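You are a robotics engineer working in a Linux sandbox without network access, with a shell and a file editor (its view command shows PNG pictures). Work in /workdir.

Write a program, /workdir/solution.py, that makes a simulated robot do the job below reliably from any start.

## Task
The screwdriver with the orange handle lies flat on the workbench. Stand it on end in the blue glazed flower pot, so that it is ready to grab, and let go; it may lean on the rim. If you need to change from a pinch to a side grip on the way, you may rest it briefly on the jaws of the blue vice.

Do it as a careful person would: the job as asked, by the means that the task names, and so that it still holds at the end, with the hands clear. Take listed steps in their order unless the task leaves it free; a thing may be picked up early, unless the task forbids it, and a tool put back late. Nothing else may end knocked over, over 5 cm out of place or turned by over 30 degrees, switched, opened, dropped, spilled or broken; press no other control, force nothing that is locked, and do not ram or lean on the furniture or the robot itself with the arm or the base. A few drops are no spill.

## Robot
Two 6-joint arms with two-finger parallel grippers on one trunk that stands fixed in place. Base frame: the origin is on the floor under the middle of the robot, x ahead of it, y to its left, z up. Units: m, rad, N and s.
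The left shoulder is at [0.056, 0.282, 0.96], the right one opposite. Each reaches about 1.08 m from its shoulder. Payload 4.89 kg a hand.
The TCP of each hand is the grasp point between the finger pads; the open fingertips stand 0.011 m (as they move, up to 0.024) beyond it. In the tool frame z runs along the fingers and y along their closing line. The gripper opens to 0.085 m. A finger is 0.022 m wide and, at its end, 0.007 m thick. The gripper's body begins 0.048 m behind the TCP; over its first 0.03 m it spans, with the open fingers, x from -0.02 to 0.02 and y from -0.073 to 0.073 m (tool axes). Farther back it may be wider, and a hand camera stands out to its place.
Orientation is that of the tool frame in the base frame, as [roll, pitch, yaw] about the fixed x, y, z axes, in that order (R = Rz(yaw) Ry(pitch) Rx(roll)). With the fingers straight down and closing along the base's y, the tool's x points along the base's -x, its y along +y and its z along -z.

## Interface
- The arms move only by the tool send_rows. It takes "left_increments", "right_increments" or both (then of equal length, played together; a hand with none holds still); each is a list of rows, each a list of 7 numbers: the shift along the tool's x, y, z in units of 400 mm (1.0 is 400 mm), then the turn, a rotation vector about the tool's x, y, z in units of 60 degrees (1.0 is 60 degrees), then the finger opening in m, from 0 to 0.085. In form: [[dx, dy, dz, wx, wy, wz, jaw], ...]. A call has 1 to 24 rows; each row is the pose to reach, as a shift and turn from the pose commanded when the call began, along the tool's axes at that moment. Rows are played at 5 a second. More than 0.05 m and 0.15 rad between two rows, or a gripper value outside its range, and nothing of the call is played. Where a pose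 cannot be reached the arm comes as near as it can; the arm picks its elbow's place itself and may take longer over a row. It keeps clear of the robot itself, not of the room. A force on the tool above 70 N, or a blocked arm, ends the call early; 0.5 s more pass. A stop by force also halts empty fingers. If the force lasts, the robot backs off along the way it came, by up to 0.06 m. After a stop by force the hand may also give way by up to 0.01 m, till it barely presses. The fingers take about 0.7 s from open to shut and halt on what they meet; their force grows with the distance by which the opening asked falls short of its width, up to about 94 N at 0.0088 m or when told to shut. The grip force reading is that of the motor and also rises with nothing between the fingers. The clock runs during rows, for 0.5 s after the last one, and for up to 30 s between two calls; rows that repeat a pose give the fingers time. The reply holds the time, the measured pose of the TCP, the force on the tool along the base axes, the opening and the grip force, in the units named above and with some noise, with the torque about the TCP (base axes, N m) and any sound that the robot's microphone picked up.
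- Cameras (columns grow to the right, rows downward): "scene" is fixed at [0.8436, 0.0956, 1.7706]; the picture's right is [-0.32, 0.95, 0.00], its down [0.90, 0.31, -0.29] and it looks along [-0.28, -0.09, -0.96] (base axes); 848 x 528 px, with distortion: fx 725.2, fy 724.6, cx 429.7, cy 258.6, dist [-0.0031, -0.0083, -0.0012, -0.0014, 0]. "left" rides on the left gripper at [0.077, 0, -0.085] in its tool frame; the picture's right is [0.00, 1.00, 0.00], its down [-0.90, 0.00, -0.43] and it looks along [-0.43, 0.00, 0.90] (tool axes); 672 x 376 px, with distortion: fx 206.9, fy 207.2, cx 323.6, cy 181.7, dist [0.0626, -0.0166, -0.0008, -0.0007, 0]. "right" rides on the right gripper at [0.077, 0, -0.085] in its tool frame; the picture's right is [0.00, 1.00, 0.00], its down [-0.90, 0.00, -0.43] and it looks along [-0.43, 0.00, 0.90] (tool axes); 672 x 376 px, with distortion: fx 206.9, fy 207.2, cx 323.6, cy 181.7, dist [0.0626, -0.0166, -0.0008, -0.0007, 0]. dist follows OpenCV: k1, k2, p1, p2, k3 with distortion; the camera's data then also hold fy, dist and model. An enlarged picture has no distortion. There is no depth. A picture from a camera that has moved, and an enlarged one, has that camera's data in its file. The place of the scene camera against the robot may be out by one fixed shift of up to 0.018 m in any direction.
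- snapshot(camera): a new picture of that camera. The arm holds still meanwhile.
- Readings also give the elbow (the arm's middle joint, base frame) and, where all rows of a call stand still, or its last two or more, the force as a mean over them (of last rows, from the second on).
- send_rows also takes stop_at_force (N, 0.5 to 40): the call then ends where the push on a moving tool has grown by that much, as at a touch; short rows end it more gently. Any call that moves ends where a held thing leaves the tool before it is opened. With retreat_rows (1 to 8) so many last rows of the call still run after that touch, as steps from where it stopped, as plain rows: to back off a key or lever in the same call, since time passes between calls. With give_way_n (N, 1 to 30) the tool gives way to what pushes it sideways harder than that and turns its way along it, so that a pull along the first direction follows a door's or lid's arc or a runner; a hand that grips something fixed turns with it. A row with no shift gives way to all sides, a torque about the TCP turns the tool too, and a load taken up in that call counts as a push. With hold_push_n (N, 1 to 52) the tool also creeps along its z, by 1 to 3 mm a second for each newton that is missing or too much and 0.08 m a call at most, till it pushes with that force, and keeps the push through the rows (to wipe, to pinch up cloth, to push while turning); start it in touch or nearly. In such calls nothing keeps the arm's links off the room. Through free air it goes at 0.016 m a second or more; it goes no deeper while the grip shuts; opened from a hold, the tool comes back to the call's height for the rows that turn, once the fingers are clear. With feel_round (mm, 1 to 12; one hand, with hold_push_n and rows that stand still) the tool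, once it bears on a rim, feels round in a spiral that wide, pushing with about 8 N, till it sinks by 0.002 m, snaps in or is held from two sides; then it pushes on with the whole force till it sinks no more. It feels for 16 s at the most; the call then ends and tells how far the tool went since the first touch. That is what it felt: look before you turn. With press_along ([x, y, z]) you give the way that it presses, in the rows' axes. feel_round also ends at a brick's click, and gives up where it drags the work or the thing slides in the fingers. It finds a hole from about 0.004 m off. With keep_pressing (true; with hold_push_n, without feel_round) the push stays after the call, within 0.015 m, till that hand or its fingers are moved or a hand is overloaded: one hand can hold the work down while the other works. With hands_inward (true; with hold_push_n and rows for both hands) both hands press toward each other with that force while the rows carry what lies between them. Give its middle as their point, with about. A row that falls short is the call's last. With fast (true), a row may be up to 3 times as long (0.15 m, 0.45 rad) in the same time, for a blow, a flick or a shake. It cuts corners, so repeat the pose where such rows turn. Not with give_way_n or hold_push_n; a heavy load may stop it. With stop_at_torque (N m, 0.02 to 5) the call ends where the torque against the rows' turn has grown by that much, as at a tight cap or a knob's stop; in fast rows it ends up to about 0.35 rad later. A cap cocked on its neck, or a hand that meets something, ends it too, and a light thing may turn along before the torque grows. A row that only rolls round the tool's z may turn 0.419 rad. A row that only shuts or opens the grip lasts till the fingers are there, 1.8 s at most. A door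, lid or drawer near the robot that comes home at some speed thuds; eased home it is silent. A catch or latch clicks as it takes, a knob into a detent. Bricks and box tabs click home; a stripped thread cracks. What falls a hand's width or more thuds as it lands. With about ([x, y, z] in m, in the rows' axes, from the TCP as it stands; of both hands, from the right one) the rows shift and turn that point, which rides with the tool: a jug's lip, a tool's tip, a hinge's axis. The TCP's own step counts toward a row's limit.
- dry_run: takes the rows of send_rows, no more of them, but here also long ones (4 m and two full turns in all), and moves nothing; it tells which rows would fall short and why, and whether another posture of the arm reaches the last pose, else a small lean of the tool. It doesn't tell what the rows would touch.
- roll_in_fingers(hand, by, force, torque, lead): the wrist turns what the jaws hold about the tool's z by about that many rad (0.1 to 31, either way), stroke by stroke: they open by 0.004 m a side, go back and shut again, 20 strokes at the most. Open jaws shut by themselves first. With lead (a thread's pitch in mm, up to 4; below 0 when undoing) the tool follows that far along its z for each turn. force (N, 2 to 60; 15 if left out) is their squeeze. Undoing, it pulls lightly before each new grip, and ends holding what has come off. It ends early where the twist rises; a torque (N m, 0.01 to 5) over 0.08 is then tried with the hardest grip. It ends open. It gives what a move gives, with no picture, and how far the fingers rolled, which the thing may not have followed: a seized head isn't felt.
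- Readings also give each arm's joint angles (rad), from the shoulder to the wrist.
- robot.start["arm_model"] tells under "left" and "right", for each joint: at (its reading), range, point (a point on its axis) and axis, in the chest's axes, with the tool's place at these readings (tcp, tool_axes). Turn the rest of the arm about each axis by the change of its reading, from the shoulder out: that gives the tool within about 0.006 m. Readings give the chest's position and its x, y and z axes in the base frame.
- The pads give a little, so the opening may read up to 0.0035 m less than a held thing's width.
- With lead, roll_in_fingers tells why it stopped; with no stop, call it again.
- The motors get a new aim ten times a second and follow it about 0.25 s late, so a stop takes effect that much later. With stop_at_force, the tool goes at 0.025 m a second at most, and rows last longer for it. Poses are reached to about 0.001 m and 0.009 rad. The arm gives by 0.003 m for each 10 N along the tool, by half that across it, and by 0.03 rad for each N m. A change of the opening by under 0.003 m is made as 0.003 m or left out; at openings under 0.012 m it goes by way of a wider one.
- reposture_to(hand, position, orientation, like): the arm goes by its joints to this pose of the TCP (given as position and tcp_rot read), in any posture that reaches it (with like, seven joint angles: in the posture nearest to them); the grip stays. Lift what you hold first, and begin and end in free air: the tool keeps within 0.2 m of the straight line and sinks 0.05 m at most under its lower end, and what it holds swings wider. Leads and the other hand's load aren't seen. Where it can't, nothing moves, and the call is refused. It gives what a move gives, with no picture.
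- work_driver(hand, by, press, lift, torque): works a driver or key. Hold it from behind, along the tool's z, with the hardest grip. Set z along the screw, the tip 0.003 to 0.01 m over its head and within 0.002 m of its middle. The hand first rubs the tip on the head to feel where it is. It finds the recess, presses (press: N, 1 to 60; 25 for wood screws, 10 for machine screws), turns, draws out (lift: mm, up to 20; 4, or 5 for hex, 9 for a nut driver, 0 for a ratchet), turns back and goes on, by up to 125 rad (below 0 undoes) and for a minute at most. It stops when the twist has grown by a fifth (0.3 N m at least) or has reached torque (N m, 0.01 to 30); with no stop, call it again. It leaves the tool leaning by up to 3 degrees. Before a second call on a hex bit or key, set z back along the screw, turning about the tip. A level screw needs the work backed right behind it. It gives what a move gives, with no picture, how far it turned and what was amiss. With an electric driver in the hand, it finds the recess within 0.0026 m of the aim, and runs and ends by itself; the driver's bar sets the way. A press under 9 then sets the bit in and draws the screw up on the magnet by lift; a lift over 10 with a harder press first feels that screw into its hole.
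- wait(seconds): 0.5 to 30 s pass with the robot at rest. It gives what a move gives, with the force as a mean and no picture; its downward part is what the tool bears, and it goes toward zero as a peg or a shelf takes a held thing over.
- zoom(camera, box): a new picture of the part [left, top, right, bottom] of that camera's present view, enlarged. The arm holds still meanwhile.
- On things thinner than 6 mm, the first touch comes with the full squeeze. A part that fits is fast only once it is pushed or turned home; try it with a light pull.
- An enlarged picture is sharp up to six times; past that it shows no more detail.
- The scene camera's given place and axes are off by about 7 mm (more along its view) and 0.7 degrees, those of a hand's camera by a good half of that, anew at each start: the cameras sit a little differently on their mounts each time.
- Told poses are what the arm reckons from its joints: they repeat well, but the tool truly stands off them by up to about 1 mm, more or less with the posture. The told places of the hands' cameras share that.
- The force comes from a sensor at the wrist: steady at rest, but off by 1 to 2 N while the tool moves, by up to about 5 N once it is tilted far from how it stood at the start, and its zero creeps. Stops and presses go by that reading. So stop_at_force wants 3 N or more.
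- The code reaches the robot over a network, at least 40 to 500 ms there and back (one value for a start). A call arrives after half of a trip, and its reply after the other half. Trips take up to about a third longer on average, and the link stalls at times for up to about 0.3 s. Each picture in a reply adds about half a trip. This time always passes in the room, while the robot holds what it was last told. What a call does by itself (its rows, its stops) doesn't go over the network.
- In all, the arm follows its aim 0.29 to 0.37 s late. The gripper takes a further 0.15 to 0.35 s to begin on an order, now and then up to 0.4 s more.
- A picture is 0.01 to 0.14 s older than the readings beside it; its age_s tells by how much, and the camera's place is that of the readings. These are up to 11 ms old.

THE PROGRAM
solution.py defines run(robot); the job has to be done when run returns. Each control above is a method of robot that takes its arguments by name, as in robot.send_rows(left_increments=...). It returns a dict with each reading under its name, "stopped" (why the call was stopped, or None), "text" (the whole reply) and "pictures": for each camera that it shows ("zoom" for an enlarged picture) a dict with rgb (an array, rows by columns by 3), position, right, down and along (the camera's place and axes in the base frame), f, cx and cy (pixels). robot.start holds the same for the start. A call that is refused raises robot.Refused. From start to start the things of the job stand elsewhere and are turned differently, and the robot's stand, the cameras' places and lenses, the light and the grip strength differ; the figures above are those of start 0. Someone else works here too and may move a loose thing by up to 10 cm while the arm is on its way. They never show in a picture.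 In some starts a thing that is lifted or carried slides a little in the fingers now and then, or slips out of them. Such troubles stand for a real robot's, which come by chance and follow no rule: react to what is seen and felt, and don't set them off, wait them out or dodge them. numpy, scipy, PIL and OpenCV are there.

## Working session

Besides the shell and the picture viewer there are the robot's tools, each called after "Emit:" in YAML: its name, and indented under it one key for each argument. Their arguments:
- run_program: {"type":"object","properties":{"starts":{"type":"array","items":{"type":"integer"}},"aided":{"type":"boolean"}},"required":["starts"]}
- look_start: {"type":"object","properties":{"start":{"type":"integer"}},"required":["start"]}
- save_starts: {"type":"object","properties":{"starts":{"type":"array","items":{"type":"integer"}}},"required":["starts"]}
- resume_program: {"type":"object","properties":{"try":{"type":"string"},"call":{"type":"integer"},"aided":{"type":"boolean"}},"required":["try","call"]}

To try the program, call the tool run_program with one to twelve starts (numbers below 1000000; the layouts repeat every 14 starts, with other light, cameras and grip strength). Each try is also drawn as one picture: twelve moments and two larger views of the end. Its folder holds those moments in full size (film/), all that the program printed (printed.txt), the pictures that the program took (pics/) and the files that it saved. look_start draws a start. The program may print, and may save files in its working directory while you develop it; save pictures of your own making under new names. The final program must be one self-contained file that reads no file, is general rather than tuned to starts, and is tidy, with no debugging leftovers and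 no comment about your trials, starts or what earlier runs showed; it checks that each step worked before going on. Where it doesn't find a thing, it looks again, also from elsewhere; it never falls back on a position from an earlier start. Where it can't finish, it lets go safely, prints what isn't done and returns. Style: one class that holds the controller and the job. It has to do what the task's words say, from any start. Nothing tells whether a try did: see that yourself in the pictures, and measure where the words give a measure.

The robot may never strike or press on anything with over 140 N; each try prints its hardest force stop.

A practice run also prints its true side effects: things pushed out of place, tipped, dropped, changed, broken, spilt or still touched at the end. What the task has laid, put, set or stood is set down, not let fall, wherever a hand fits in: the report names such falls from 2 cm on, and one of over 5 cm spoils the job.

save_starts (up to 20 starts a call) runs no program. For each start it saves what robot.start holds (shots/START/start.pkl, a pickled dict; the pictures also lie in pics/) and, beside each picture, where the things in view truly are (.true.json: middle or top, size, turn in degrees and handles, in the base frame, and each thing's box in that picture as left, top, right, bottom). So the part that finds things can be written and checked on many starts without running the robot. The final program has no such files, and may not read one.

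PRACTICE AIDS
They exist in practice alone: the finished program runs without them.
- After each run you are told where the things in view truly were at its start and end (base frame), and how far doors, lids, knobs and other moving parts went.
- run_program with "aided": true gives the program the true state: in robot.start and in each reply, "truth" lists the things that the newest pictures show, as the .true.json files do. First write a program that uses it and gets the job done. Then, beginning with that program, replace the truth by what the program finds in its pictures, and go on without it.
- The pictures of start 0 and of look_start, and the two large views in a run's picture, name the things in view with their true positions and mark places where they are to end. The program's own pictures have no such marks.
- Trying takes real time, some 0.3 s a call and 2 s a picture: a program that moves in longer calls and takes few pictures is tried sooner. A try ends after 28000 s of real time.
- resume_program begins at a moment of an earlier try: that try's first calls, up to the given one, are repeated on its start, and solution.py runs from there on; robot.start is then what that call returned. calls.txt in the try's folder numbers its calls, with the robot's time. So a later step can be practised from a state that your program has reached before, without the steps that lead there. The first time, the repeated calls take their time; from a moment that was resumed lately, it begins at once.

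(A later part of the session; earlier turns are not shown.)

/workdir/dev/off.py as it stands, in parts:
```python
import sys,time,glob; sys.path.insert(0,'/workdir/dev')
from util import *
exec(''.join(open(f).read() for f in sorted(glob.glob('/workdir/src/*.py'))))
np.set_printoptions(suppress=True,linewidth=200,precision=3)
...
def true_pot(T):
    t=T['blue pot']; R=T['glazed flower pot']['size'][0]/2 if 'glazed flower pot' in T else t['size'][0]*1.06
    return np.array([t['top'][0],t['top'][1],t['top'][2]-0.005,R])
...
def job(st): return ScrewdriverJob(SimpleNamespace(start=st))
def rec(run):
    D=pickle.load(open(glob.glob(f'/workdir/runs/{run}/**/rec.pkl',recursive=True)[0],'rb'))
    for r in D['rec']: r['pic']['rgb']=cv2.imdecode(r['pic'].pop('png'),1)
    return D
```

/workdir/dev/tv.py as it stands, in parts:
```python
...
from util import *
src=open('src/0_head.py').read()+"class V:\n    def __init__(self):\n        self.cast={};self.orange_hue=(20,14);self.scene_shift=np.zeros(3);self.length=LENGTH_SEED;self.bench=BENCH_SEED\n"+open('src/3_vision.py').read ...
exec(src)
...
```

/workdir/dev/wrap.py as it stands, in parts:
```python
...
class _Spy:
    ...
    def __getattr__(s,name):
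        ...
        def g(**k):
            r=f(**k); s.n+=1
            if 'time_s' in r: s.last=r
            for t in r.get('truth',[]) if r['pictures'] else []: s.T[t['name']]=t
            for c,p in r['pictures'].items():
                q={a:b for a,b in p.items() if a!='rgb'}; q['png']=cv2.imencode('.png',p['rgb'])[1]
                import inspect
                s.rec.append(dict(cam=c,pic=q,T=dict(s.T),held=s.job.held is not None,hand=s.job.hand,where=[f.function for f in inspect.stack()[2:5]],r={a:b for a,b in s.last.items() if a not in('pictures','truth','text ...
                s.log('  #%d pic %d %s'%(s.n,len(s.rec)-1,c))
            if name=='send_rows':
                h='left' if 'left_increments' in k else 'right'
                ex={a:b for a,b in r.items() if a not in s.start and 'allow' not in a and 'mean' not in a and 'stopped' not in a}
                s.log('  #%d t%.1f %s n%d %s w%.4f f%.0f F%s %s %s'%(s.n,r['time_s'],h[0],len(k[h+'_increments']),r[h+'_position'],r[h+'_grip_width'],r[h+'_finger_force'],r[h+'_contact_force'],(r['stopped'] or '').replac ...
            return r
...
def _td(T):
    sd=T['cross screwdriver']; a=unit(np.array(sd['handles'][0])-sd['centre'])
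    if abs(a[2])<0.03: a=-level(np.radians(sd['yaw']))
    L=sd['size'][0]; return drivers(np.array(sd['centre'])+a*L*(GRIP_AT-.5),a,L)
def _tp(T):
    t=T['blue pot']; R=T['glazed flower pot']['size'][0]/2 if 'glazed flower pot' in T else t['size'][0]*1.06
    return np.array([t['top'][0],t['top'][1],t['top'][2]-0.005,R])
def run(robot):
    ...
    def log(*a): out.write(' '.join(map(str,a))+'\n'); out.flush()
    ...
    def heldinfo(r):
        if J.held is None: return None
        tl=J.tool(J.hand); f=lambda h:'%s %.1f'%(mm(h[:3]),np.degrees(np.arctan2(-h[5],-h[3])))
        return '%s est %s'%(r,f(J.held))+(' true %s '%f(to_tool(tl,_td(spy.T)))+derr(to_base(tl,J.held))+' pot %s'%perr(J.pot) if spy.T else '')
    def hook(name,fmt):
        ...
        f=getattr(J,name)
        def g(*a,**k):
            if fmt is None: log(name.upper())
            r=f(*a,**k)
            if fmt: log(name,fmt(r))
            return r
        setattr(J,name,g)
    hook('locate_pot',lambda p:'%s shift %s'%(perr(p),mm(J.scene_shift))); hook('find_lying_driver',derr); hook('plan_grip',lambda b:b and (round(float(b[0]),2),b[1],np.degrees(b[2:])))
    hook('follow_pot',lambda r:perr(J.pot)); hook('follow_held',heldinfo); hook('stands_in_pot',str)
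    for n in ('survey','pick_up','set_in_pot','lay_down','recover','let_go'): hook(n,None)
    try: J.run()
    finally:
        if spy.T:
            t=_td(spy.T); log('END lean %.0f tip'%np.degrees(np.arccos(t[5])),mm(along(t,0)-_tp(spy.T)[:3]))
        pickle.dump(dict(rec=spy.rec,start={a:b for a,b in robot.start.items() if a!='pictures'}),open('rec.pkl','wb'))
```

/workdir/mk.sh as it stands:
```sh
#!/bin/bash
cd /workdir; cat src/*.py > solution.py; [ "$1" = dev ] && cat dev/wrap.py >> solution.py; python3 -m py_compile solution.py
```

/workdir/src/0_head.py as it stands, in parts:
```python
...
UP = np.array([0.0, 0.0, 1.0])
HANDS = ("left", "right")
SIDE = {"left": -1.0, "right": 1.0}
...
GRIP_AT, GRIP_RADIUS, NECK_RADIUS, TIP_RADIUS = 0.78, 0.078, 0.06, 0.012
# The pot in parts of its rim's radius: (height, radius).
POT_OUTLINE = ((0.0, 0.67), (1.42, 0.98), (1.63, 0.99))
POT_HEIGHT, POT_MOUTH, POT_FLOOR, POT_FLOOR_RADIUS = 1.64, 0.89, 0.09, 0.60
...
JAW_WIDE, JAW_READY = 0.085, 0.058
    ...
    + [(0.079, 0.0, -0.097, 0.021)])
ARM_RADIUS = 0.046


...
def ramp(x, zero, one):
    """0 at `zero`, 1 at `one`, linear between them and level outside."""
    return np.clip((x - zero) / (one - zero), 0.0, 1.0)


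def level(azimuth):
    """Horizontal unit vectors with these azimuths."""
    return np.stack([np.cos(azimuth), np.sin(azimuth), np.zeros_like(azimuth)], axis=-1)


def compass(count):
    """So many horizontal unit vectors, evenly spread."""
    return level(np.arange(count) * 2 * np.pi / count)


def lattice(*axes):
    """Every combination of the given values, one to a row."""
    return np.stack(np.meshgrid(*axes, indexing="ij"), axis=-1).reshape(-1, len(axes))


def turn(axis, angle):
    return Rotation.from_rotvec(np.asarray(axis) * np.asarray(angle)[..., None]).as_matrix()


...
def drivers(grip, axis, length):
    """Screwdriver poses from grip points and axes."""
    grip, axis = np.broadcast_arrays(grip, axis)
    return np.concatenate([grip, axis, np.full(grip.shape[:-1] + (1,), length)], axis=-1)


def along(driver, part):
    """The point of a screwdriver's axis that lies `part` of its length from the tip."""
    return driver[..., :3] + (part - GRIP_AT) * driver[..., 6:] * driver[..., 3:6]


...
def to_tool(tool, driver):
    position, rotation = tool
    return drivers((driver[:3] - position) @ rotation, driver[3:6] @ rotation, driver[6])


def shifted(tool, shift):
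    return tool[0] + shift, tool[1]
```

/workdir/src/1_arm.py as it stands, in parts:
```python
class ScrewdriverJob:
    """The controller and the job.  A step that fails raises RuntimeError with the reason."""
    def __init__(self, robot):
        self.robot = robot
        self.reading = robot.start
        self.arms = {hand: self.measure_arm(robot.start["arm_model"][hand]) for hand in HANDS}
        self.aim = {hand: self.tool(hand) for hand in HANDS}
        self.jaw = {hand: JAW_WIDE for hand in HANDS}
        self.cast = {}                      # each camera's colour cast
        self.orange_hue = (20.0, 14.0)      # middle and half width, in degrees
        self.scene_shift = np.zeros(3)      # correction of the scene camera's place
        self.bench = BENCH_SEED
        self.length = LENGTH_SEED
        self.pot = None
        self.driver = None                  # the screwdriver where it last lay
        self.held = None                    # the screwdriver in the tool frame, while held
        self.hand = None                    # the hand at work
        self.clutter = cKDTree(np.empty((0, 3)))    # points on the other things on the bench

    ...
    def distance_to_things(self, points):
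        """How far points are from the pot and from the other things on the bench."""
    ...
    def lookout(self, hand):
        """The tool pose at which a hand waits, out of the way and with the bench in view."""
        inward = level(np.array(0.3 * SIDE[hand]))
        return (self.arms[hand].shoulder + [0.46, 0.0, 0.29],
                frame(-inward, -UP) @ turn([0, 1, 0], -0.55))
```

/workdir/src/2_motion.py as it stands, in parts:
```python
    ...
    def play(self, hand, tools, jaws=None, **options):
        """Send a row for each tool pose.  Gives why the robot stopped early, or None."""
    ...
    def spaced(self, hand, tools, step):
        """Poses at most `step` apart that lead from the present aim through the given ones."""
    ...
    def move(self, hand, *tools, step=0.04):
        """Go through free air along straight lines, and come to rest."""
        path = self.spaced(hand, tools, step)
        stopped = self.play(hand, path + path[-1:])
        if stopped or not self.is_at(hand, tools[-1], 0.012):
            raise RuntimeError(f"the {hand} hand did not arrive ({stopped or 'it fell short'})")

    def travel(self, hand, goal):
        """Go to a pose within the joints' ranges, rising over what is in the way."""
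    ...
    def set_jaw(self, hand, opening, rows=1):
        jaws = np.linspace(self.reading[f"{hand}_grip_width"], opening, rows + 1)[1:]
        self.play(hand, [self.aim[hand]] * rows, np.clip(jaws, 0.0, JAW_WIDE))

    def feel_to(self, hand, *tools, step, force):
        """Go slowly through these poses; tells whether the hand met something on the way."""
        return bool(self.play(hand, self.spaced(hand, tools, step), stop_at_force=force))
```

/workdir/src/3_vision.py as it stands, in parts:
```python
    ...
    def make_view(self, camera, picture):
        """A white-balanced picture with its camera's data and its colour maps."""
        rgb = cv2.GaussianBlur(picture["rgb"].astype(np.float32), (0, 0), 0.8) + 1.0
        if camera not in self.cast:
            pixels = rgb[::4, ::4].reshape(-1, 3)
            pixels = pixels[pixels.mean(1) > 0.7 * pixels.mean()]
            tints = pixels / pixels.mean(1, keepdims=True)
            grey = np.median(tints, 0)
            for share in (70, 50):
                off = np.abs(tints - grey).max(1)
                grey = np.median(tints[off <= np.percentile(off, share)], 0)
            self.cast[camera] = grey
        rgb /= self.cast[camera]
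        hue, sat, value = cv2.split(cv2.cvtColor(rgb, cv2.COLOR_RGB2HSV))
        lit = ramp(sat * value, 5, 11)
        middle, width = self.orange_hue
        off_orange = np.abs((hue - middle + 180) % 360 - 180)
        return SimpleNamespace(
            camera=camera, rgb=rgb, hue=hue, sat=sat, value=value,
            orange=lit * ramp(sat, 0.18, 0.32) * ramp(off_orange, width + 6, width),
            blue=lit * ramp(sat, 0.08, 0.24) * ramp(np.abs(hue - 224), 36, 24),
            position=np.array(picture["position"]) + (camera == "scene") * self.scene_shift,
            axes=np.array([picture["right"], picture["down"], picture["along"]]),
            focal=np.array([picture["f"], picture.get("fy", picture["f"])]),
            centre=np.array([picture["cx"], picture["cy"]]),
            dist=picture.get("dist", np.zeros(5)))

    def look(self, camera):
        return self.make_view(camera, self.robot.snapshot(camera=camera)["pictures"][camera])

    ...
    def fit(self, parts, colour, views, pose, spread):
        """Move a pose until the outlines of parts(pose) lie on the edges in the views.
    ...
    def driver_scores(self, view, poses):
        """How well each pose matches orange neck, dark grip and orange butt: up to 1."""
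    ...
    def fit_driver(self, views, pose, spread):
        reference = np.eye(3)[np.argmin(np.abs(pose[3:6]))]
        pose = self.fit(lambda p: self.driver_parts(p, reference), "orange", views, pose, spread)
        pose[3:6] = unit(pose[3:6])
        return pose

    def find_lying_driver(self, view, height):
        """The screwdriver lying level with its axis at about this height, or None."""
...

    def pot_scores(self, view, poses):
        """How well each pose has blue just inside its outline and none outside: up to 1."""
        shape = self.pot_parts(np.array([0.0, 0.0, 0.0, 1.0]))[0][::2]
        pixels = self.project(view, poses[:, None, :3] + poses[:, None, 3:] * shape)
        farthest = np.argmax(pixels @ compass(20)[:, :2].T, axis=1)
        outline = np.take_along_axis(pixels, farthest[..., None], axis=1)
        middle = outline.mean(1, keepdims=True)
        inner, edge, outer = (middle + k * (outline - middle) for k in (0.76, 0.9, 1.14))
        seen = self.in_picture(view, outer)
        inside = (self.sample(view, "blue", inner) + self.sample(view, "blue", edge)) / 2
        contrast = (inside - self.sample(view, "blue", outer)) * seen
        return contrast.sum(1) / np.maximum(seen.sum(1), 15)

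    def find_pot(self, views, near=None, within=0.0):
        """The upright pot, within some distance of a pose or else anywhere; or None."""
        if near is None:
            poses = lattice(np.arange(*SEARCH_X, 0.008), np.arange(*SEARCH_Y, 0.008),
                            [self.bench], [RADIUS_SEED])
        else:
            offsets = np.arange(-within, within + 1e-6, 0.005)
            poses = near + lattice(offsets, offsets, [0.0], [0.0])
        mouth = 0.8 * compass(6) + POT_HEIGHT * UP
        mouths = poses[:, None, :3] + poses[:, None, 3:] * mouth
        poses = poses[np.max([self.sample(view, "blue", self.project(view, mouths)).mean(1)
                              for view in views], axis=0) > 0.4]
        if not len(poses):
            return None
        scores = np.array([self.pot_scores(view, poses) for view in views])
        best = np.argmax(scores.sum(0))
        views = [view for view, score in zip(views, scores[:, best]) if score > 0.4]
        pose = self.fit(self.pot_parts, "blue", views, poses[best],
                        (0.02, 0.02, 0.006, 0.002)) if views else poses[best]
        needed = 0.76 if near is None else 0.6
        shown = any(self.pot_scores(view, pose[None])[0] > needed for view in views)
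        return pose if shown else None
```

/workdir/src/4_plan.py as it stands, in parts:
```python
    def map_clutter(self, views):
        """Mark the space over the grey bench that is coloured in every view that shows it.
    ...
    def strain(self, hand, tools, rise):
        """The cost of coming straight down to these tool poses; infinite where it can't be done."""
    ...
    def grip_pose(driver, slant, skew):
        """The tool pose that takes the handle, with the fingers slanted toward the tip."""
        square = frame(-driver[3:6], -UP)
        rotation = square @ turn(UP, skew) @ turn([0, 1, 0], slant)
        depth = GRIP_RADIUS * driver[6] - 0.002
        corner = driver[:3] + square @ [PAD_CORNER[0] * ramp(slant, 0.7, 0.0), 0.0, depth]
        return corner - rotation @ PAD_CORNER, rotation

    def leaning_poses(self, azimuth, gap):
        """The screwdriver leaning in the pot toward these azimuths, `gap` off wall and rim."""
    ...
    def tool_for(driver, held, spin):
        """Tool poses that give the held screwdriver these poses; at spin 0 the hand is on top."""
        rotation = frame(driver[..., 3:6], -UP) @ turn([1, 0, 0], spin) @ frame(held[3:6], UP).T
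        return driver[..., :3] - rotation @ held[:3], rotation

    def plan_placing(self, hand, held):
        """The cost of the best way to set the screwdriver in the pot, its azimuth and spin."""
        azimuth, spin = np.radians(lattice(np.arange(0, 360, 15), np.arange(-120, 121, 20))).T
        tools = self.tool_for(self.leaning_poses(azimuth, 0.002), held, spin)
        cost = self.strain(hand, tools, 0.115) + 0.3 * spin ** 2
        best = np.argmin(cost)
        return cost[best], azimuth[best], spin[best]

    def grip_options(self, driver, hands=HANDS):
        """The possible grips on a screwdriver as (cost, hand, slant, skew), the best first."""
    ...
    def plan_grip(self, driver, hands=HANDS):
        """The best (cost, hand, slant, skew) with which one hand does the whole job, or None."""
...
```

```bash
cd /workdir && python3 - <<'E'
def sub(p,a,b):
    p='/workdir/src/'+p; s=open(p).read(); assert a in s,(p,a); open(p,'w').write(s.replace(a,b))
sub('0_head.py','POT_OUTLINE = ((0.0, 0.67), (1.42, 0.98), (1.63, 0.99))','POT_OUTLINE = ((-0.03, 0.65), (1.43, 0.96), (1.66, 0.965))')
sub('1_arm.py','        self.orange_hue = (20.0, 14.0)      # middle and half width, in degrees\n','')
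sub('1_arm.py','        self.held = None   ','        self.home = None                    # the place where its handle was first seen\n        self.held = None   ')
sub('3_vision.py','''        middle, width = self.orange_hue
        off_orange = np.abs((hue - middle + 180) % 360 - 180)
''','')
sub('3_vision.py','ramp(off_orange, width + 6, width)','ramp(np.abs(hue - 19), 19, 13)')
sub('3_vision.py','''    def pot_scores(self, view, poses):
        """How well each pose has blue just inside its outline and none outside: up to 1."""
''','''    def pot_scores(self, view, poses, unseen=0.0):
        """How well each pose has blue just inside its outline and none outside: up to 1.

        Where over a quarter of the outline is off the picture, the excess counts as `unseen`.
        """
''')
sub('3_vision.py','''        return contrast.sum(1) / np.maximum(seen.sum(1), 15)''','''        lacking = np.maximum(15 - seen.sum(1), 0)
        return (contrast.sum(1) + unseen * lacking) / (seen.sum(1) + lacking)''')
sub('3_vision.py','''        needed = 0.76 if near is None else 0.6
''','''        surprise = 1.0 if near is None else ramp(np.linalg.norm(pose - near), 0.02, 0.08)
        needed = 0.55 + 0.21 * surprise
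''')
E
cat > src/5_job.py <<'E'
    # ------------------------------------------------------------------ keeping track

    def stand_back(self):
        for hand in sorted(HANDS, key=lambda h: h != self.hand):
            self.travel(hand, self.lookout(hand))

    def search(self, name, views, find):
        """The first pose that find(view) gives, in these views or in closer ones."""
        for view in views:
            if (pose := find(view)) is not None:
                return pose
        for ahead, inward in ((0.18, 0.25), (0.18, 0.0)):
            for self.hand in [self.hand] if self.held is not None else HANDS:
                position, rotation = self.lookout(self.hand)
                self.travel(self.hand, (position + [ahead, inward * SIDE[self.hand], -0.06],
                                        rotation @ turn([0, 1, 0], 0.4)))
                pose = find(self.look(self.hand))
                self.stand_back()
                if pose is not None:
                    return pose
        raise RuntimeError(f"the {name} was not found")

    def locate_pot(self, scene, hand_views):
        """Find the pot, and by it correct the scene camera's place against the hands'."""
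        rough = self.find_pot([scene])
        pot = self.find_pot(hand_views, rough, 0.06)
        if pot is None or rough is None:
            return rough if pot is None else pot
        seen = self.fit(self.pot_parts, "blue", [scene], np.r_[rough[:2], pot[2:]],
                        (0.02, 0.02, 1e-5, 0.002))
        self.scene_shift += pot[:3] - seen[:3]
        scene.position += pot[:3] - seen[:3]
        return pot

    def survey(self):
        """Stand back and find the pot; gives the views of all cameras."""
        self.stand_back()
        views = [self.look(camera) for camera in ("scene", *HANDS)]
        pot = self.locate_pot(views[0], views[1:])
        self.pot = self.search("pot", [], lambda view: self.find_pot([view])) if pot is None else pot
        self.bench = self.pot[2]
        return views

    def follow_pot(self, view):
        """Find the pot again around its last place: in this view, or else in another camera's."""
        for camera in (self.hand, HANDS[self.hand == "left"], "scene"):
            pot = self.find_pot([view if camera == self.hand else self.look(camera)], self.pot, 0.13)
            if pot is not None:
                if camera == self.hand or np.linalg.norm(pot[:2] - self.pot[:2]) > 0.02:
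                    self.pot = pot
                return
        raise RuntimeError("the pot was lost from view")

    def follow_held(self, view):
        """Measure how the screwdriver now sits between the fingers."""
        tool = self.tool(self.hand)
        slide, sink, swing = lattice(np.arange(-12, 13) * 0.004, np.arange(-4, 5) * 0.004,
                                     np.arange(-10, 11) * 0.08).T[..., None]
        axis, across = self.held[3:6], np.cross(self.held[3:6], [0, 1, 0])
        poses = drivers(tool[0] + (self.held[:3] + slide * axis + sink * across) @ tool[1].T,
                        (np.cos(swing) * axis + np.sin(swing) * across) @ tool[1].T, self.length)
        change = np.abs(slide) + 3 * np.abs(sink) + 0.15 * np.abs(swing)
        pose = poses[np.argmax(self.driver_scores(view, poses) - change[:, 0])]
        pose = self.fit_driver([view], pose, (0.005, 0.005, 0.005, 0.1, 0.1, 0.1, 1e-5))
        if self.driver_scores(view, pose[None])[0] > 0.3:
            self.held = to_tool(tool, pose)

    def stands_in_pot(self, views):
        """Whether two views agree that the handle stands out over the pot's rim."""
        azimuth, gap, rise, aside = lattice(
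            np.radians(np.arange(0, 360, 3)), np.arange(-0.012, 0.013, 0.004),
            [-0.006, 0.0, 0.006], [-0.012, -0.006, 0.0, 0.006, 0.012]).T
        poses = self.leaning_poses(azimuth, gap[:, None])
        poses[:, :3] += rise[:, None] * UP + aside[:, None] * level(azimuth + np.pi / 2)
        scores = np.array([self.driver_scores(view, poses).reshape(120, -1).max(1) for view in views])
        self.debug = scores.max(1).round(2), scores.argmax(1) * 3
        return (maximum_filter1d(scores, 7, mode="wrap") > 0.4).sum(0).max() >= 2

    # ------------------------------------------------------------------ the job

    def approach(self):
        """Bring a hand over the screwdriver; gives the grip's slant and skew and the view."""
        for _ in range(4):
            options = [self.plan_grip(self.driver)] + self.grip_options(self.driver)
            if not any(options):
                raise RuntimeError("no hand can get at the screwdriver")
            _, hand, slant, skew = next(filter(None, options))
            if hand != self.hand:
                self.stand_back()
                self.hand = hand
            self.travel(hand, shifted(self.grip_pose(self.driver, slant, skew), 0.12 * UP))
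            view = self.look(hand)
            seen = self.find_lying_driver(view, self.driver[2])
            if seen is None:
                raise RuntimeError("the screwdriver is no longer where it lay")
            self.follow_pot(view)
            moved = (np.linalg.norm(seen[:2] - self.driver[:2]) > 0.025
                     or seen[3:6] @ self.driver[3:6] < 0.99)
            self.driver = seen
            if not moved and np.isfinite(self.strain(hand, self.grip_pose(seen, slant, skew), 0.1)):
                return slant, skew, view
        raise RuntimeError("the screwdriver did not stay in one place")

    def pick_up(self, views):
        height = self.bench + GRIP_RADIUS * self.length
        self.driver = self.search("screwdriver", views, lambda v: self.find_lying_driver(v, height))
        self.home = self.driver[:3] if self.home is None else self.home
        self.map_clutter(views)
        slant, skew, view = self.approach()
        hand, views = self.hand, [view]
        self.jaw[hand] = JAW_READY
        for height in (0.045, 0.01):
            goal = shifted(self.grip_pose(self.driver, slant, skew), height * UP)
            if height > 0.03:
                self.move(hand, goal, step=0.025)
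            elif self.feel_to(hand, goal, step=0.005, force=5):
                raise RuntimeError("the fingers met something over the screwdriver")
            views.append(self.look(hand))
            self.driver = self.fit_driver(views, self.driver, (0.01, 0.01, 0.015, 0.1, 0.1, 1e-4, 0.01))
            if self.driver_scores(views[-1], self.driver[None])[0] < 0.4:
                raise RuntimeError("the screwdriver is no longer under the hand")
        self.length = self.driver[6]
        grip = self.grip_pose(self.driver, slant, skew)
        if self.feel_to(hand, shifted(grip, 0.008 * UP), shifted(grip, -0.016 * UP), step=0.002, force=4):
            grip[0][2] = self.tool(hand)[0][2] + 0.004 * np.cos(slant) + 0.0015
        self.move(hand, grip)
        self.set_jaw(hand, 0.0, rows=6)
        self.set_jaw(hand, 0.0)
        if abs(self.reading[f"{hand}_grip_width"] - 2 * GRIP_RADIUS * self.length) > 0.008:
            raise RuntimeError("the fingers did not shut on the handle")
        self.held = to_tool((grip[0], self.grip_pose(self.driver, slant, 0.0)[1]), self.driver)
        self.move(hand, shifted(grip, 0.05 * UP), step=0.02)
        self.follow_held(self.look(hand))

    def over_pot(self, azimuth, spin, height):
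        """The tool pose with the screwdriver this high over its seat, clear of wall and rim."""
        seat = self.tool_for(self.leaning_poses(azimuth, SEAT_GAP), self.held, spin)
        return shifted(seat, height * UP + np.clip(0.3 * height, 0, 0.02) * level(azimuth))

    def tipped_to_pot(self, tool):
        """A tool pose tipped so that the camera has the pot in view, as far as the arm allows."""
        x, _, z = (self.pot[:3] + self.pot[3] * UP - tool[0]) @ tool[1] - CAMERA_PLACE
        tilts = np.linspace(0.0, max(np.arctan2(x, z) + 0.12, 0.0), 8)
        tools = np.tile(tool[0], (8, 1)), tool[1] @ turn([0, 1, 0], tilts)
        return tool[0], tools[1][np.argmin(self.strain(self.hand, tools, 0.0) - 10 * tilts)]

    def line_up(self):
        """Carry the screwdriver over the pot; gives the azimuth, the spin and the view."""
        for _ in range(4):
            cost, azimuth, spin = self.plan_placing(self.hand, self.held)
            if not np.isfinite(cost):
                self.lay_down()
                raise RuntimeError("the pot can't be reached with this grip")
            entry = self.over_pot(azimuth, spin, ENTRY_HEIGHT)
            self.travel(self.hand, self.tipped_to_pot(entry))
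            view = self.look(self.hand)
            self.follow_held(view)
            self.follow_pot(view)
            seat = self.over_pot(azimuth, spin, 0.0)
            if (np.linalg.norm(self.over_pot(azimuth, spin, ENTRY_HEIGHT)[0] - entry[0]) < 0.03
                    and np.isfinite(self.strain(self.hand, seat, ENTRY_HEIGHT))):
                return azimuth, spin, view
        raise RuntimeError("screwdriver and pot could not be lined up")

    def set_in_pot(self):
        """Lower the screwdriver into its seat and let go; gives a close view of the result."""
        azimuth, spin, view = self.line_up()
        hand, views = self.hand, [view]
        for height in (ENTRY_HEIGHT, 0.06, 0.018):
            if height == ENTRY_HEIGHT:
                self.move(hand, self.over_pot(azimuth, spin, height))
            elif self.feel_to(hand, self.over_pot(azimuth, spin, height), step=0.005, force=4):
                raise RuntimeError("the screwdriver met something on its way into the pot")
            views.append(self.look(hand))
            self.follow_held(views[-1])
            self.pot = self.fit(self.pot_parts, "blue", views, self.pot, (0.01, 0.01, 0.005, 0.002))
            if self.pot_scores(views[-1], self.pot[None], unseen=0.6)[0] < 0.5:
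                raise RuntimeError("the pot is no longer under the screwdriver")
        if not self.feel_to(hand, *(self.over_pot(azimuth, spin, height) for height in (0.008, -0.016)),
                            step=0.0012, force=3):
            raise RuntimeError("the screwdriver found no seat in the pot")
        self.let_go()
        return self.look(hand)

    def let_go(self):
        """Open the fingers slowly and draw them off the handle."""
        hand, self.held = self.hand, None
        self.set_jaw(hand, 0.07, rows=10)
        back = shifted(self.aim[hand], -0.06 * self.aim[hand][1][:, 2])
        self.move(hand, back, shifted(back, 0.05 * UP), step=0.02)

    def lay_down(self):
        """Put the screwdriver back on the bench, if possible where one hand can do the job."""
        hand = self.hand
        toward, back = lattice([0.0, 0.25, 0.5], [0.0, 0.04, 0.08]).T[..., None]
        places = self.home + toward * (self.pot[:3] - self.home) * [1, 1, 0] + back * [1, 0, 0]
        poses = drivers(places[:, None], compass(12), self.length).reshape(-1, 7)
        tools = self.tool_for(poses, self.held, 0.0)
        room = self.distance_to_things(along(poses[:, None], np.linspace(0, 1, 6)[:, None])).min(1)
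        cost = np.minimum(self.strain(hand, tools, 0.08), 100) + 50 * ramp(room, 0.08, 0.0) ** 2
        best = min(np.argsort(cost)[:12], key=lambda k: cost[k] + (self.plan_grip(poses[k]) or [20])[0])
        place = tools[0][best], tools[1][best]
        self.travel(hand, shifted(place, 0.05 * UP))
        self.feel_to(hand, shifted(place, -0.02 * UP), step=0.002, force=4)
        self.let_go()

    def get_clear(self):
        """After a step has failed: open an empty hand, and lift it off the work."""
        hand = self.hand
        if hand is None:
            return
        if self.held is None:
            self.set_jaw(hand, max(self.jaw[hand], JAW_READY))
        rise = min(self.bench + 0.25 - self.aim[hand][0][2], 0.11)
        if rise > 0:
            self.play(hand, self.spaced(hand, [shifted(self.aim[hand], rise * UP)], 0.015))

    def run(self):
        close_views, failed = [], False
        for _ in range(ROUNDS):
            try:
                if failed:
                    self.get_clear()
                views = self.survey()
                if self.held is None:
                    if self.stands_in_pot(views + close_views):
                        print("The screwdriver stands in the pot.")
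                        return
                    self.pick_up(views)
                close_views, failed = [self.set_in_pot()], False
            except (RuntimeError, self.robot.Refused) as failure:
                print(f"Starting over: {failure}.")
                failed = True
        print("Not done: the screwdriver was not seen standing in the pot.")
        try:
            self.get_clear()
            if self.held is not None:
                self.lay_down()
            self.stand_back()
        except (RuntimeError, self.robot.Refused) as failure:
            print(f"The hands may not be clear: {failure}.")


def run(robot):
    ScrewdriverJob(robot).run()
E
python3 - <<'E'
def sub(p,a,b):
    p='/workdir/'+p; s=open(p).read(); assert a in s,(p,a); open(p,'w').write(s.replace(a,b))
sub('src/0_head.py','ARM_RADIUS = 0.046\n','''CAMERA_PLACE = np.array([0.077, 0.0, -0.085])
ARM_RADIUS = 0.046

SEAT_GAP = 0.002        # room left to the pot's wall and rim when letting go
ENTRY_HEIGHT = 0.115    # height over the seat from which the screwdriver is lowered
ROUNDS = 10
''')
sub('src/4_plan.py','self.leaning_poses(azimuth, 0.002)','self.leaning_poses(azimuth, SEAT_GAP)')
sub('src/4_plan.py','self.strain(hand, tools, 0.115)','self.strain(hand, tools, ENTRY_HEIGHT)')
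sub('dev/wrap.py',"hook('stands_in_pot',str)","hook('stands_in_pot',lambda r:(r,getattr(J,'debug',''))); hook('line_up',lambda r:np.degrees(r[:2]))")
sub('dev/wrap.py',"'recover','let_go'): hook(n,None)","""'get_clear'): hook(n,None)
    lg=J.let_go
    def let_go():
        if 'truth' in robot.start: J.look(J.hand)
        log('LET_GO',heldinfo(''))
        if spy.T: t=_td(spy.T); log('SEAT lean %.0f tip'%np.degrees(np.arccos(t[5])),mm(along(t,0)-_tp(spy.T)[:3]))
        lg()
    J.let_go=let_go""")
sub('dev/wrap.py',"            for t in r.get('truth',[]) if r['pictures'] else []: s.T[t['name']]=t\n","""            for t in r.get('truth',[]) if r['pictures'] else []:
                o=s.T.get(t['name']); s.T[t['name']]=t; c='centre' if 'centre' in t else 'top'
                if o and t['name']!='glazed flower pot' and np.linalg.norm(np.array(o[c])-t[c])>0.003 and (t['name']!='cross screwdriver' or s.job.held is None): s.log('MOVED',t['name'],o[c],t[c],o.get('yaw'),t.get('yaw'))
""")
E
./mk.sh dev; cd dev; python3 - <<'E'
from off import *
for run,idx in (('010_start0',[-4,-3,-2,-1]),('010_start3',[15,16,17,18]),('010_start11',[-4,-3,-2,-1]),('010_start12',[-7,-3,-2,-1]),('010_start12',[0,1,2])):
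    D=rec(run); J=job(D['start'])
    for r in D['rec'][:3]: J.make_view(r['cam'],r['pic'])
    V=[J.make_view(D['rec'][i]['cam'],D['rec'][i]['pic']) for i in idx]
    t=time.time(); J.pot=J.locate_pot(V[-3],V[-2:]); t1=time.time()
    print(run,(J.pot-true_pot(D['rec'][idx[-1]]['T']))*1000,J.stands_in_pot(V),J.debug,t1-t,time.time()-t1)
E
```

```text
010_start0 [-0.409  4.068  1.355 -0.72 ] True (array([1.  , 0.89, 0.91, 0.72], dtype=float32), array([15, 12, 33,  6])) 0.05489969253540039 0.25670790672302246
010_start3 [-2.713  2.014  4.621 -1.215] True (array([0.99, 1.  , 0.74, 0.53], dtype=float32), array([ 9, 12,  9, 18])) 0.05612444877624512 0.22715091705322266
010_start11 [ 1.001 -5.678 -1.496 -1.175] True (array([0.92, 0.16, 0.93, 0.44], dtype=float32), array([312, 297, 297, 297])) 0.10620832443237305 0.21041059494018555
010_start12 [ 0.06  -1.368 -0.329 -0.83 ] True (array([0.4 , 0.42, 0.5 , 0.31], dtype=float32), array([294, 264, 264, 267])) 0.048127174377441406 0.22078299522399902
010_start12 [-0.463 -1.999 -0.536 -0.16 ] False (array([0., 0., 0.], dtype=float32), array([  0, 315,   0])) 0.049524545669555664 0.16241002082824707
```

Emit:
run_program:
  starts: [0,1,2,3,4,5,6,7,8,9,11,12]
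  aided: true

```text
start 0: the program ran to its end; ended at 54 s after 35 calls; force stops 0; side effects: none; picture: runs/011_start0/film.png
truly, at the start (base frame, m): cross screwdriver middle [0.8, -0.149, 0.898], turned -84.0 degrees; blue pot top [0.745, 0.193, 0.888], turned 5.0 degrees; glazed flower pot middle [0.745, 0.193, 0.931], turned 5.0 degrees; spanner middle [0.787, 0.407, 0.887], turned 4.0 degrees; bench vice handle middle [0.697, -0.414, 0.938], turned to 0.0 degrees (shut 0.0, open 360.0); bench vice jaw middle [0.747, -0.41, 0.964], slid to 0.0 (shut -0.02, open 0.052)
truly, at the end (base frame, m): cross screwdriver middle [0.769, 0.208, 0.973], turned -150.0 degrees; blue pot top [0.747, 0.194, 0.888], turned 5.0 degrees; bench vice handle middle [0.697, -0.414, 0.938], turned to 0.0 degrees (shut 0.0, open 360.0); bench vice jaw middle [0.747, -0.41, 0.964], slid to 0.0 (shut -0.02, open 0.052)
truly, parts that move: bench vice handle turns from 0 (shut) to 360 (open) degrees: 0 at the start, 0 to 0 on the way, 0 at the end; bench vice jaw slides from -20 (shut) to 52 (open) mm: 0 at the start, 0 to 0 on the way, 0 at the end; ultrasonic cleaner switch turns from 0 (shut) to 50 (open) degrees: -0 at the start, -0 to -0 on the way, -0 at the end
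The screwdriver stands in the pot.

start 1: the program ran to its end; ended at 71 s after 45 calls; force stops 0; side effects: none; picture: runs/011_start1/film.png
truly, at the start (base frame, m): cross screwdriver middle [0.903, -0.301, 0.896], turned -14.0 degrees; blue pot top [0.799, -0.056, 0.886], turned -15.0 degrees; bench vice handle middle [0.722, -0.448, 0.936], turned to 0.0 degrees (shut 0.0, open 360.0); bench vice jaw middle [0.772, -0.448, 0.962], slid to 0.0 (shut -0.02, open 0.052); glazed flower pot middle [0.799, -0.056, 0.925], turned -15.0 degrees; spanner middle [0.864, 0.207, 0.885], turned 1.0 degrees
truly, at the end (base frame, m): cross screwdriver middle [0.825, -0.061, 0.963], turned 172.0 degrees; blue pot top [0.801, -0.057, 0.886], turned -13.0 degrees; bench vice handle middle [0.722, -0.448, 0.936], turned to 0.0 degrees (shut 0.0, open 360.0); bench vice jaw middle [0.772, -0.448, 0.962], slid to 0.0 (shut -0.02, open 0.052)
truly, parts that move: bench vice handle turns from 0 (shut) to 360 (open) degrees: 0 at the start, 0 to 0 on the way, 0 at the end; bench vice jaw slides from -20 (shut) to 52 (open) mm: 0 at the start, 0 to 0 on the way, 0 at the end; garden pressure sprayer relief button slides from 0 (shut) to 6 (open) mm: -0 at the start, -0 to -0 on the way, -0 at the end
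Starting over: the screwdriver is no longer under the hand.
The screwdriver stands in the pot.

start 2: the program ran to its end; ended at 61 s after 36 calls; force stops 0; side effects: none; picture: runs/011_start2/film.png
truly, at the start (base frame, m): cross screwdriver middle [0.853, -0.215, 0.891], turned 13.0 degrees; blue pot top [0.967, 0.196, 0.881], turned -20.0 degrees; bench vice handle middle [0.689, -0.509, 0.932], turned to 0.0 degrees (shut 0.0, open 360.0); bench vice jaw middle [0.739, -0.514, 0.957], slid to 0.0 (shut -0.02, open 0.052)
truly, at the end (base frame, m): cross screwdriver middle [0.943, 0.204, 0.959], turned 3.0 degrees; blue pot top [0.97, 0.201, 0.881], turned -17.0 degrees; bench vice handle middle [0.689, -0.509, 0.932], turned to 0.0 degrees (shut 0.0, open 360.0); bench vice jaw middle [0.739, -0.514, 0.957], slid to 0.0 (shut -0.02, open 0.052)
truly, parts that move: bench vice handle turns from 0 (shut) to 360 (open) degrees: 0 at the start, 0 to 0 on the way, 0 at the end; bench vice jaw slides from -20 (shut) to 52 (open) mm: 0 at the start, 0 to 0 on the way, 0 at the end; ultrasonic cleaner switch turns from 0 (shut) to 50 (open) degrees: -0 at the start, -0 to -0 on the way, -0 at the end
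The screwdriver stands in the pot.

start 3: the program ran to its end; ended at 81 s after 54 calls; force stops 0; side effects: none; picture: runs/011_start3/film.png
truly, at the start (base frame, m): cross screwdriver middle [0.745, -0.09, 0.901], turned -93.0 degrees; blue pot top [0.79, 0.108, 0.891], turned 51.0 degrees; spanner middle [0.856, 0.31, 0.89], turned -4.0 degrees; glazed flower pot middle [0.79, 0.108, 0.931], turned 51.0 degrees; bench vice handle middle [0.65, -0.5, 0.942], turned to 0.0 degrees (shut 0.0, open 360.0); bench vice jaw middle [0.7, -0.504, 0.967], slid to 0.0 (shut -0.02, open 0.052)
truly, at the end (base frame, m): cross screwdriver middle [0.822, 0.108, 0.964], turned -177.0 degrees; blue pot top [0.792, 0.108, 0.891], turned 50.0 degrees; bench vice handle middle [0.65, -0.5, 0.942], turned to 0.0 degrees (shut 0.0, open 360.0); bench vice jaw middle [0.7, -0.504, 0.967], slid to 0.0 (shut -0.02, open 0.052)
truly, parts that move: bench vice handle turns from 0 (shut) to 360 (open) degrees: 0 at the start, 0 to 0 on the way, 0 at the end; bench vice jaw slides from -20 (shut) to 52 (open) mm: 0 at the start, 0 to 0 on the way, 0 at the end; ultrasonic cleaner switch turns from 0 (shut) to 50 (open) degrees: -0 at the start, -0 to -0 on the way, -0 at the end
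Starting over: the left hand did not arrive (stopped in row 4 (left hand): the held thing left the tool; the commanded pose is now the measured one).
Starting over: the screwdriver slipped out of the fingers.
The screwdriver stands in the pot.

start 4: the program ran to its end; ended at 76 s after 45 calls; force stops 0; side effects: none; picture: runs/011_start4/film.png
truly, at the start (base frame, m): cross screwdriver middle [0.798, -0.151, 0.902], turned -13.0 degrees; blue pot top [0.839, -0.039, 0.893], turned -9.0 degrees; bench vice jaw middle [0.677, -0.51, 0.969], slid to 0.0 (shut -0.02, open 0.052); bench vice handle middle [0.628, -0.505, 0.943], turned to 0.0 degrees (shut 0.0, open 360.0); spanner middle [0.84, 0.114, 0.892], turned -6.0 degrees; glazed flower pot middle [0.839, -0.039, 0.932], turned -9.0 degrees; rusty gate hinge middle [0.982, -0.476, 0.899], turned -96.0 degrees; oak offcut middle [1.001, -0.291, 0.918], turned -96.0 degrees
truly, at the end (base frame, m): cross screwdriver middle [0.856, -0.064, 0.968], turned 121.0 degrees; blue pot top [0.839, -0.039, 0.893], turned -9.0 degrees; bench vice jaw middle [0.677, -0.51, 0.969], slid to 0.0 (shut -0.02, open 0.052); bench vice handle middle [0.628, -0.505, 0.943], turned to 0.0 degrees (shut 0.0, open 360.0)
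truly, parts that move: bench vice jaw slides from -20 (shut) to 52 (open) mm: 0 at the start, 0 to 0 on the way, 0 at the end; bench vice handle turns from 0 (shut) to 360 (open) degrees: 0 at the start, 0 to 0 on the way, 0 at the end; ultrasonic cleaner switch turns from 0 (shut) to 50 (open) degrees: -0 at the start, -0 to -0 on the way, -0 at the end
Starting over: the screwdriver is no longer under the hand.
The screwdriver stands in the pot.

start 5: the program ran to its end; ended at 68 s after 46 calls; force stops 0; side effects: none; picture: runs/011_start5/film.png
truly, at the start (base frame, m): cross screwdriver middle [0.904, -0.31, 0.902], turned -61.0 degrees; blue pot top [0.829, -0.115, 0.892], turned -139.0 degrees; bench vice handle middle [0.703, -0.461, 0.942], turned to 0.0 degrees (shut 0.0, open 360.0); bench vice jaw middle [0.752, -0.466, 0.968], slid to 0.0 (shut -0.02, open 0.052); glazed flower pot middle [0.829, -0.115, 0.932], turned -139.0 degrees
truly, at the end (base frame, m): cross screwdriver middle [0.855, -0.101, 0.971], turned -146.0 degrees; blue pot top [0.834, -0.114, 0.892], turned -141.0 degrees; bench vice handle middle [0.703, -0.461, 0.942], turned to 0.0 degrees (shut 0.0, open 360.0); bench vice jaw middle [0.752, -0.466, 0.968], slid to 0.0 (shut -0.02, open 0.052)
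truly, parts that move: bench vice handle turns from 0 (shut) to 360 (open) degrees: 0 at the start, 0 to 0 on the way, 0 at the end; bench vice jaw slides from -20 (shut) to 52 (open) mm: 0 at the start, 0 to 0 on the way, 0 at the end
Starting over: the screwdriver is no longer under the hand.
The screwdriver stands in the pot.

start 6: the program ran to its end; ended at 156 s after 111 calls; force stops 0; side effects: none; picture: runs/011_start6/film.png
truly, at the start (base frame, m): cross screwdriver middle [0.903, -0.103, 0.892], turned 94.0 degrees; blue pot top [0.756, 0.337, 0.882], turned 15.0 degrees; glazed flower pot middle [0.756, 0.337, 0.923], turned 15.0 degrees; bench vice handle middle [0.732, -0.363, 0.933], turned to 0.0 degrees (shut 0.0, open 360.0); spanner middle [0.831, 0.453, 0.881], turned 4.0 degrees; bench vice jaw middle [0.781, -0.359, 0.958], slid to 0.0 (shut -0.02, open 0.052)
truly, at the end (base frame, m): cross screwdriver middle [0.852, 0.041, 0.892], turned -58.0 degrees; blue pot top [0.756, 0.337, 0.882], turned 15.0 degrees; bench vice handle middle [0.732, -0.363, 0.933], turned to 0.0 degrees (shut 0.0, open 360.0); bench vice jaw middle [0.781, -0.359, 0.958], slid to 0.0 (shut -0.02, open 0.052); glazed flower pot middle [0.756, 0.337, 0.923], turned 15.0 degrees
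truly, parts that move: bench vice handle turns from 0 (shut) to 360 (open) degrees: 0 at the start, 0 to 0 on the way, 0 at the end; bench vice jaw slides from -20 (shut) to 52 (open) mm: 0 at the start, 0 to 0 on the way, 0 at the end; garden pressure sprayer relief button slides from 0 (shut) to 6 (open) mm: -0 at the start, -0 to -0 on the way, -0 at the end; garden pressure sprayer pump handle slides from 0 (shut) to 140 (open) mm: -0 at the start, -0 to -0 on the way, -0 at the end; ultrasonic cleaner switch turns from 0 (shut) to 50 (open) degrees: -0 at the start, -0 to -0 on the way, -0 at the end
Starting over: the screwdriver is no longer under the hand.
Starting over: the right hand did not arrive (stopped in row 15 (right hand): the held thing left the tool; the commanded pose is now the measured one).
Starting over: the screwdriver slipped out of the fingers.
Starting over: the pot is no longer under the screwdriver.
Starting over: the pot is no longer under the screwdriver.
Starting over: the pot is no longer under the screwdriver.
Starting over: the pot is no longer under the screwdriver.
Starting over: the pot is no longer under the screwdriver.
Starting over: the pot is no longer under the screwdriver.
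Starting over: the pot is no longer under the screwdriver.
Not done: the screwdriver was not seen standing in the pot.

start 7: the program ran to its end; ended at 54 s after 34 calls; force stops 0; side effects: none; picture: runs/011_start7/film.png
truly, at the start (base frame, m): cross screwdriver middle [0.926, -0.115, 0.891], turned 15.0 degrees; blue pot top [0.912, 0.172, 0.881], turned 110.0 degrees; bench vice handle middle [0.771, -0.337, 0.931], turned to 0.0 degrees (shut 0.0, open 360.0); bench vice jaw middle [0.821, -0.333, 0.957], slid to 0.0 (shut -0.02, open 0.052)
truly, at the end (base frame, m): cross screwdriver middle [0.894, 0.15, 0.96], turned 46.0 degrees; blue pot top [0.909, 0.169, 0.881], turned 110.0 degrees; bench vice handle middle [0.771, -0.337, 0.931], turned to 0.0 degrees (shut 0.0, open 360.0); bench vice jaw middle [0.821, -0.333, 0.957], slid to 0.0 (shut -0.02, open 0.052)
truly, parts that move: bench vice handle turns from 0 (shut) to 360 (open) degrees: 0 at the start, 0 to 0 on the way, 0 at the end; bench vice jaw slides from -20 (shut) to 52 (open) mm: 0 at the start, 0 to 0 on the way, 0 at the end; garden pressure sprayer relief button slides from 0 (shut) to 6 (open) mm: -0 at the start, -0 to -0 on the way, -0 at the end; ultrasonic cleaner switch turns from 0 (shut) to 50 (open) degrees: -0 at the start, -0 to -0 on the way, -0 at the end
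The screwdriver stands in the pot.

start 8: the program ran to its end; ended at 210 s after 145 calls; force stops 0; side effects: none; picture: runs/011_start8/film.png
truly, at the start (base frame, m): cross screwdriver middle [0.793, 0.139, 0.894], turned -27.0 degrees; blue pot top [0.748, 0.308, 0.884], turned 175.0 degrees; glazed flower pot middle [0.748, 0.308, 0.926], turned 175.0 degrees; spanner middle [0.808, 0.44, 0.883], turned 6.0 degrees
truly, at the end (base frame, m): cross screwdriver middle [0.859, 0.283, 0.894], turned -48.0 degrees; blue pot top [0.746, 0.308, 0.884], turned 175.0 degrees; bench vice handle middle [0.743, -0.35, 0.934], turned to 0.0 degrees (shut 0.0, open 360.0); bench vice jaw middle [0.793, -0.345, 0.96], slid to 0.0 (shut -0.02, open 0.052); glazed flower pot middle [0.746, 0.308, 0.926], turned 175.0 degrees
truly, parts that move: bench vice handle turns from 0 (shut) to 360 (open) degrees: 0 at the start, 0 to 0 on the way, 0 at the end; bench vice jaw slides from -20 (shut) to 52 (open) mm: 0 at the start, 0 to 0 on the way, 0 at the end; ultrasonic cleaner switch turns from 0 (shut) to 50 (open) degrees: -0 at the start, -0 to -0 on the way, -0 at the end
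Starting over: the left hand did not arrive (stopped in row 10 (left hand): the held thing left the tool; the commanded pose is now the measured one).
Starting over: the screwdriver slipped out of the fingers.
Starting over: the screwdriver was not found.
Starting over: the screwdriver was not found.
Starting over: the screwdriver was not found.
Starting over: the screwdriver is no longer where it lay.
Starting over: the screwdriver was not found.
Starting over: the screwdriver was not found.
Starting over: the screwdriver was not found.
Starting over: the screwdriver was not found.
Not done: the screwdriver was not seen standing in the pot.

start 9: the program ran to its end; ended at 60 s after 36 calls; force stops 0; side effects: none; picture: runs/011_start9/film.png
truly, at the start (base frame, m): cross screwdriver middle [0.859, -0.339, 0.904], turned 0.0 degrees; blue pot top [0.906, 0.065, 0.894], turned 83.0 degrees; bench vice handle middle [0.717, -0.48, 0.944], turned to 0.0 degrees (shut 0.0, open 360.0); bench vice jaw middle [0.767, -0.481, 0.97], slid to 0.0 (shut -0.02, open 0.052)
truly, at the end (base frame, m): cross screwdriver middle [0.906, 0.038, 0.973], turned 94.0 degrees; blue pot top [0.907, 0.063, 0.894], turned 84.0 degrees; bench vice handle middle [0.717, -0.48, 0.944], turned to 0.0 degrees (shut 0.0, open 360.0); bench vice jaw middle [0.767, -0.481, 0.97], slid to 0.0 (shut -0.02, open 0.052)
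truly, parts that move: bench vice handle turns from 0 (shut) to 360 (open) degrees: 0 at the start, 0 to 0 on the way, 0 at the end; bench vice jaw slides from -20 (shut) to 52 (open) mm: 0 at the start, 0 to 0 on the way, 0 at the end; garden pressure sprayer relief button slides from 0 (shut) to 6 (open) mm: -0 at the start, -0 to -0 on the way, -0 at the end; ultrasonic cleaner switch turns from 0 (shut) to 50 (open) degrees: -0 at the start, -0 to -0 on the way, -0 at the end
The screwdriver stands in the pot.

start 11: the program ran to its end; ended at 57 s after 36 calls; force stops 0; side effects: none; picture: runs/011_start11/film.png
truly, at the start (base frame, m): cross screwdriver middle [0.913, -0.145, 0.886], turned 57.0 degrees; blue pot top [0.842, 0.175, 0.876], turned 102.0 degrees; bench vice handle middle [0.686, -0.485, 0.926], turned to 0.0 degrees (shut 0.0, open 360.0); bench vice jaw middle [0.736, -0.489, 0.952], slid to 0.0 (shut -0.02, open 0.052); glazed flower pot middle [0.842, 0.175, 0.916], turned 102.0 degrees
truly, at the end (base frame, m): cross screwdriver middle [0.834, 0.203, 0.956], turned -61.0 degrees; blue pot top [0.841, 0.177, 0.876], turned 103.0 degrees; bench vice handle middle [0.686, -0.485, 0.926], turned to 0.0 degrees (shut 0.0, open 360.0); bench vice jaw middle [0.736, -0.489, 0.952], slid to 0.0 (shut -0.02, open 0.052)
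truly, parts that move: bench vice handle turns from 0 (shut) to 360 (open) degrees: 0 at the start, 0 to 0 on the way, 0 at the end; bench vice jaw slides from -20 (shut) to 52 (open) mm: 0 at the start, 0 to 0 on the way, 0 at the end
The screwdriver stands in the pot.

start 12: the program ran to its end; ended at 97 s after 64 calls; force stops 0; side effects: none; picture: runs/011_start12/film.png
truly, at the start (base frame, m): cross screwdriver middle [0.776, -0.062, 0.887], turned 102.0 degrees; blue pot top [0.84, 0.148, 0.876], turned 97.0 degrees; bench vice handle middle [0.701, -0.369, 0.926], turned to 0.0 degrees (shut 0.0, open 360.0); bench vice jaw middle [0.751, -0.367, 0.952], slid to 0.0 (shut -0.02, open 0.052); glazed flower pot middle [0.84, 0.148, 0.919], turned 97.0 degrees; spanner middle [0.857, 0.36, 0.875], turned 3.0 degrees
truly, at the end (base frame, m): cross screwdriver middle [0.829, 0.176, 0.962], turned -61.0 degrees; blue pot top [0.838, 0.152, 0.876], turned 97.0 degrees; bench vice handle middle [0.701, -0.369, 0.926], turned to 0.0 degrees (shut 0.0, open 360.0); bench vice jaw middle [0.751, -0.367, 0.952], slid to 0.0 (shut -0.02, open 0.052)
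truly, parts that move: bench vice handle turns from 0 (shut) to 360 (open) degrees: 0 at the start, 0 to 0 on the way, 0 at the end; bench vice jaw slides from -20 (shut) to 52 (open) mm: 0 at the start, 0 to 0 on the way, 0 at the end; garden pressure sprayer relief button slides from 0 (shut) to 6 (open) mm: -0 at the start, -0 to -0 on the way, -0 at the end; ultrasonic cleaner switch turns from 0 (shut) to 50 (open) degrees: -0 at the start, -0 to -0 on the way, -0 at the end
Starting over: the screwdriver is no longer under the hand.
Starting over: the pot is no longer under the screwdriver.
Starting over: the pot is no longer under the screwdriver.
The screwdriver stands in the pot.
```

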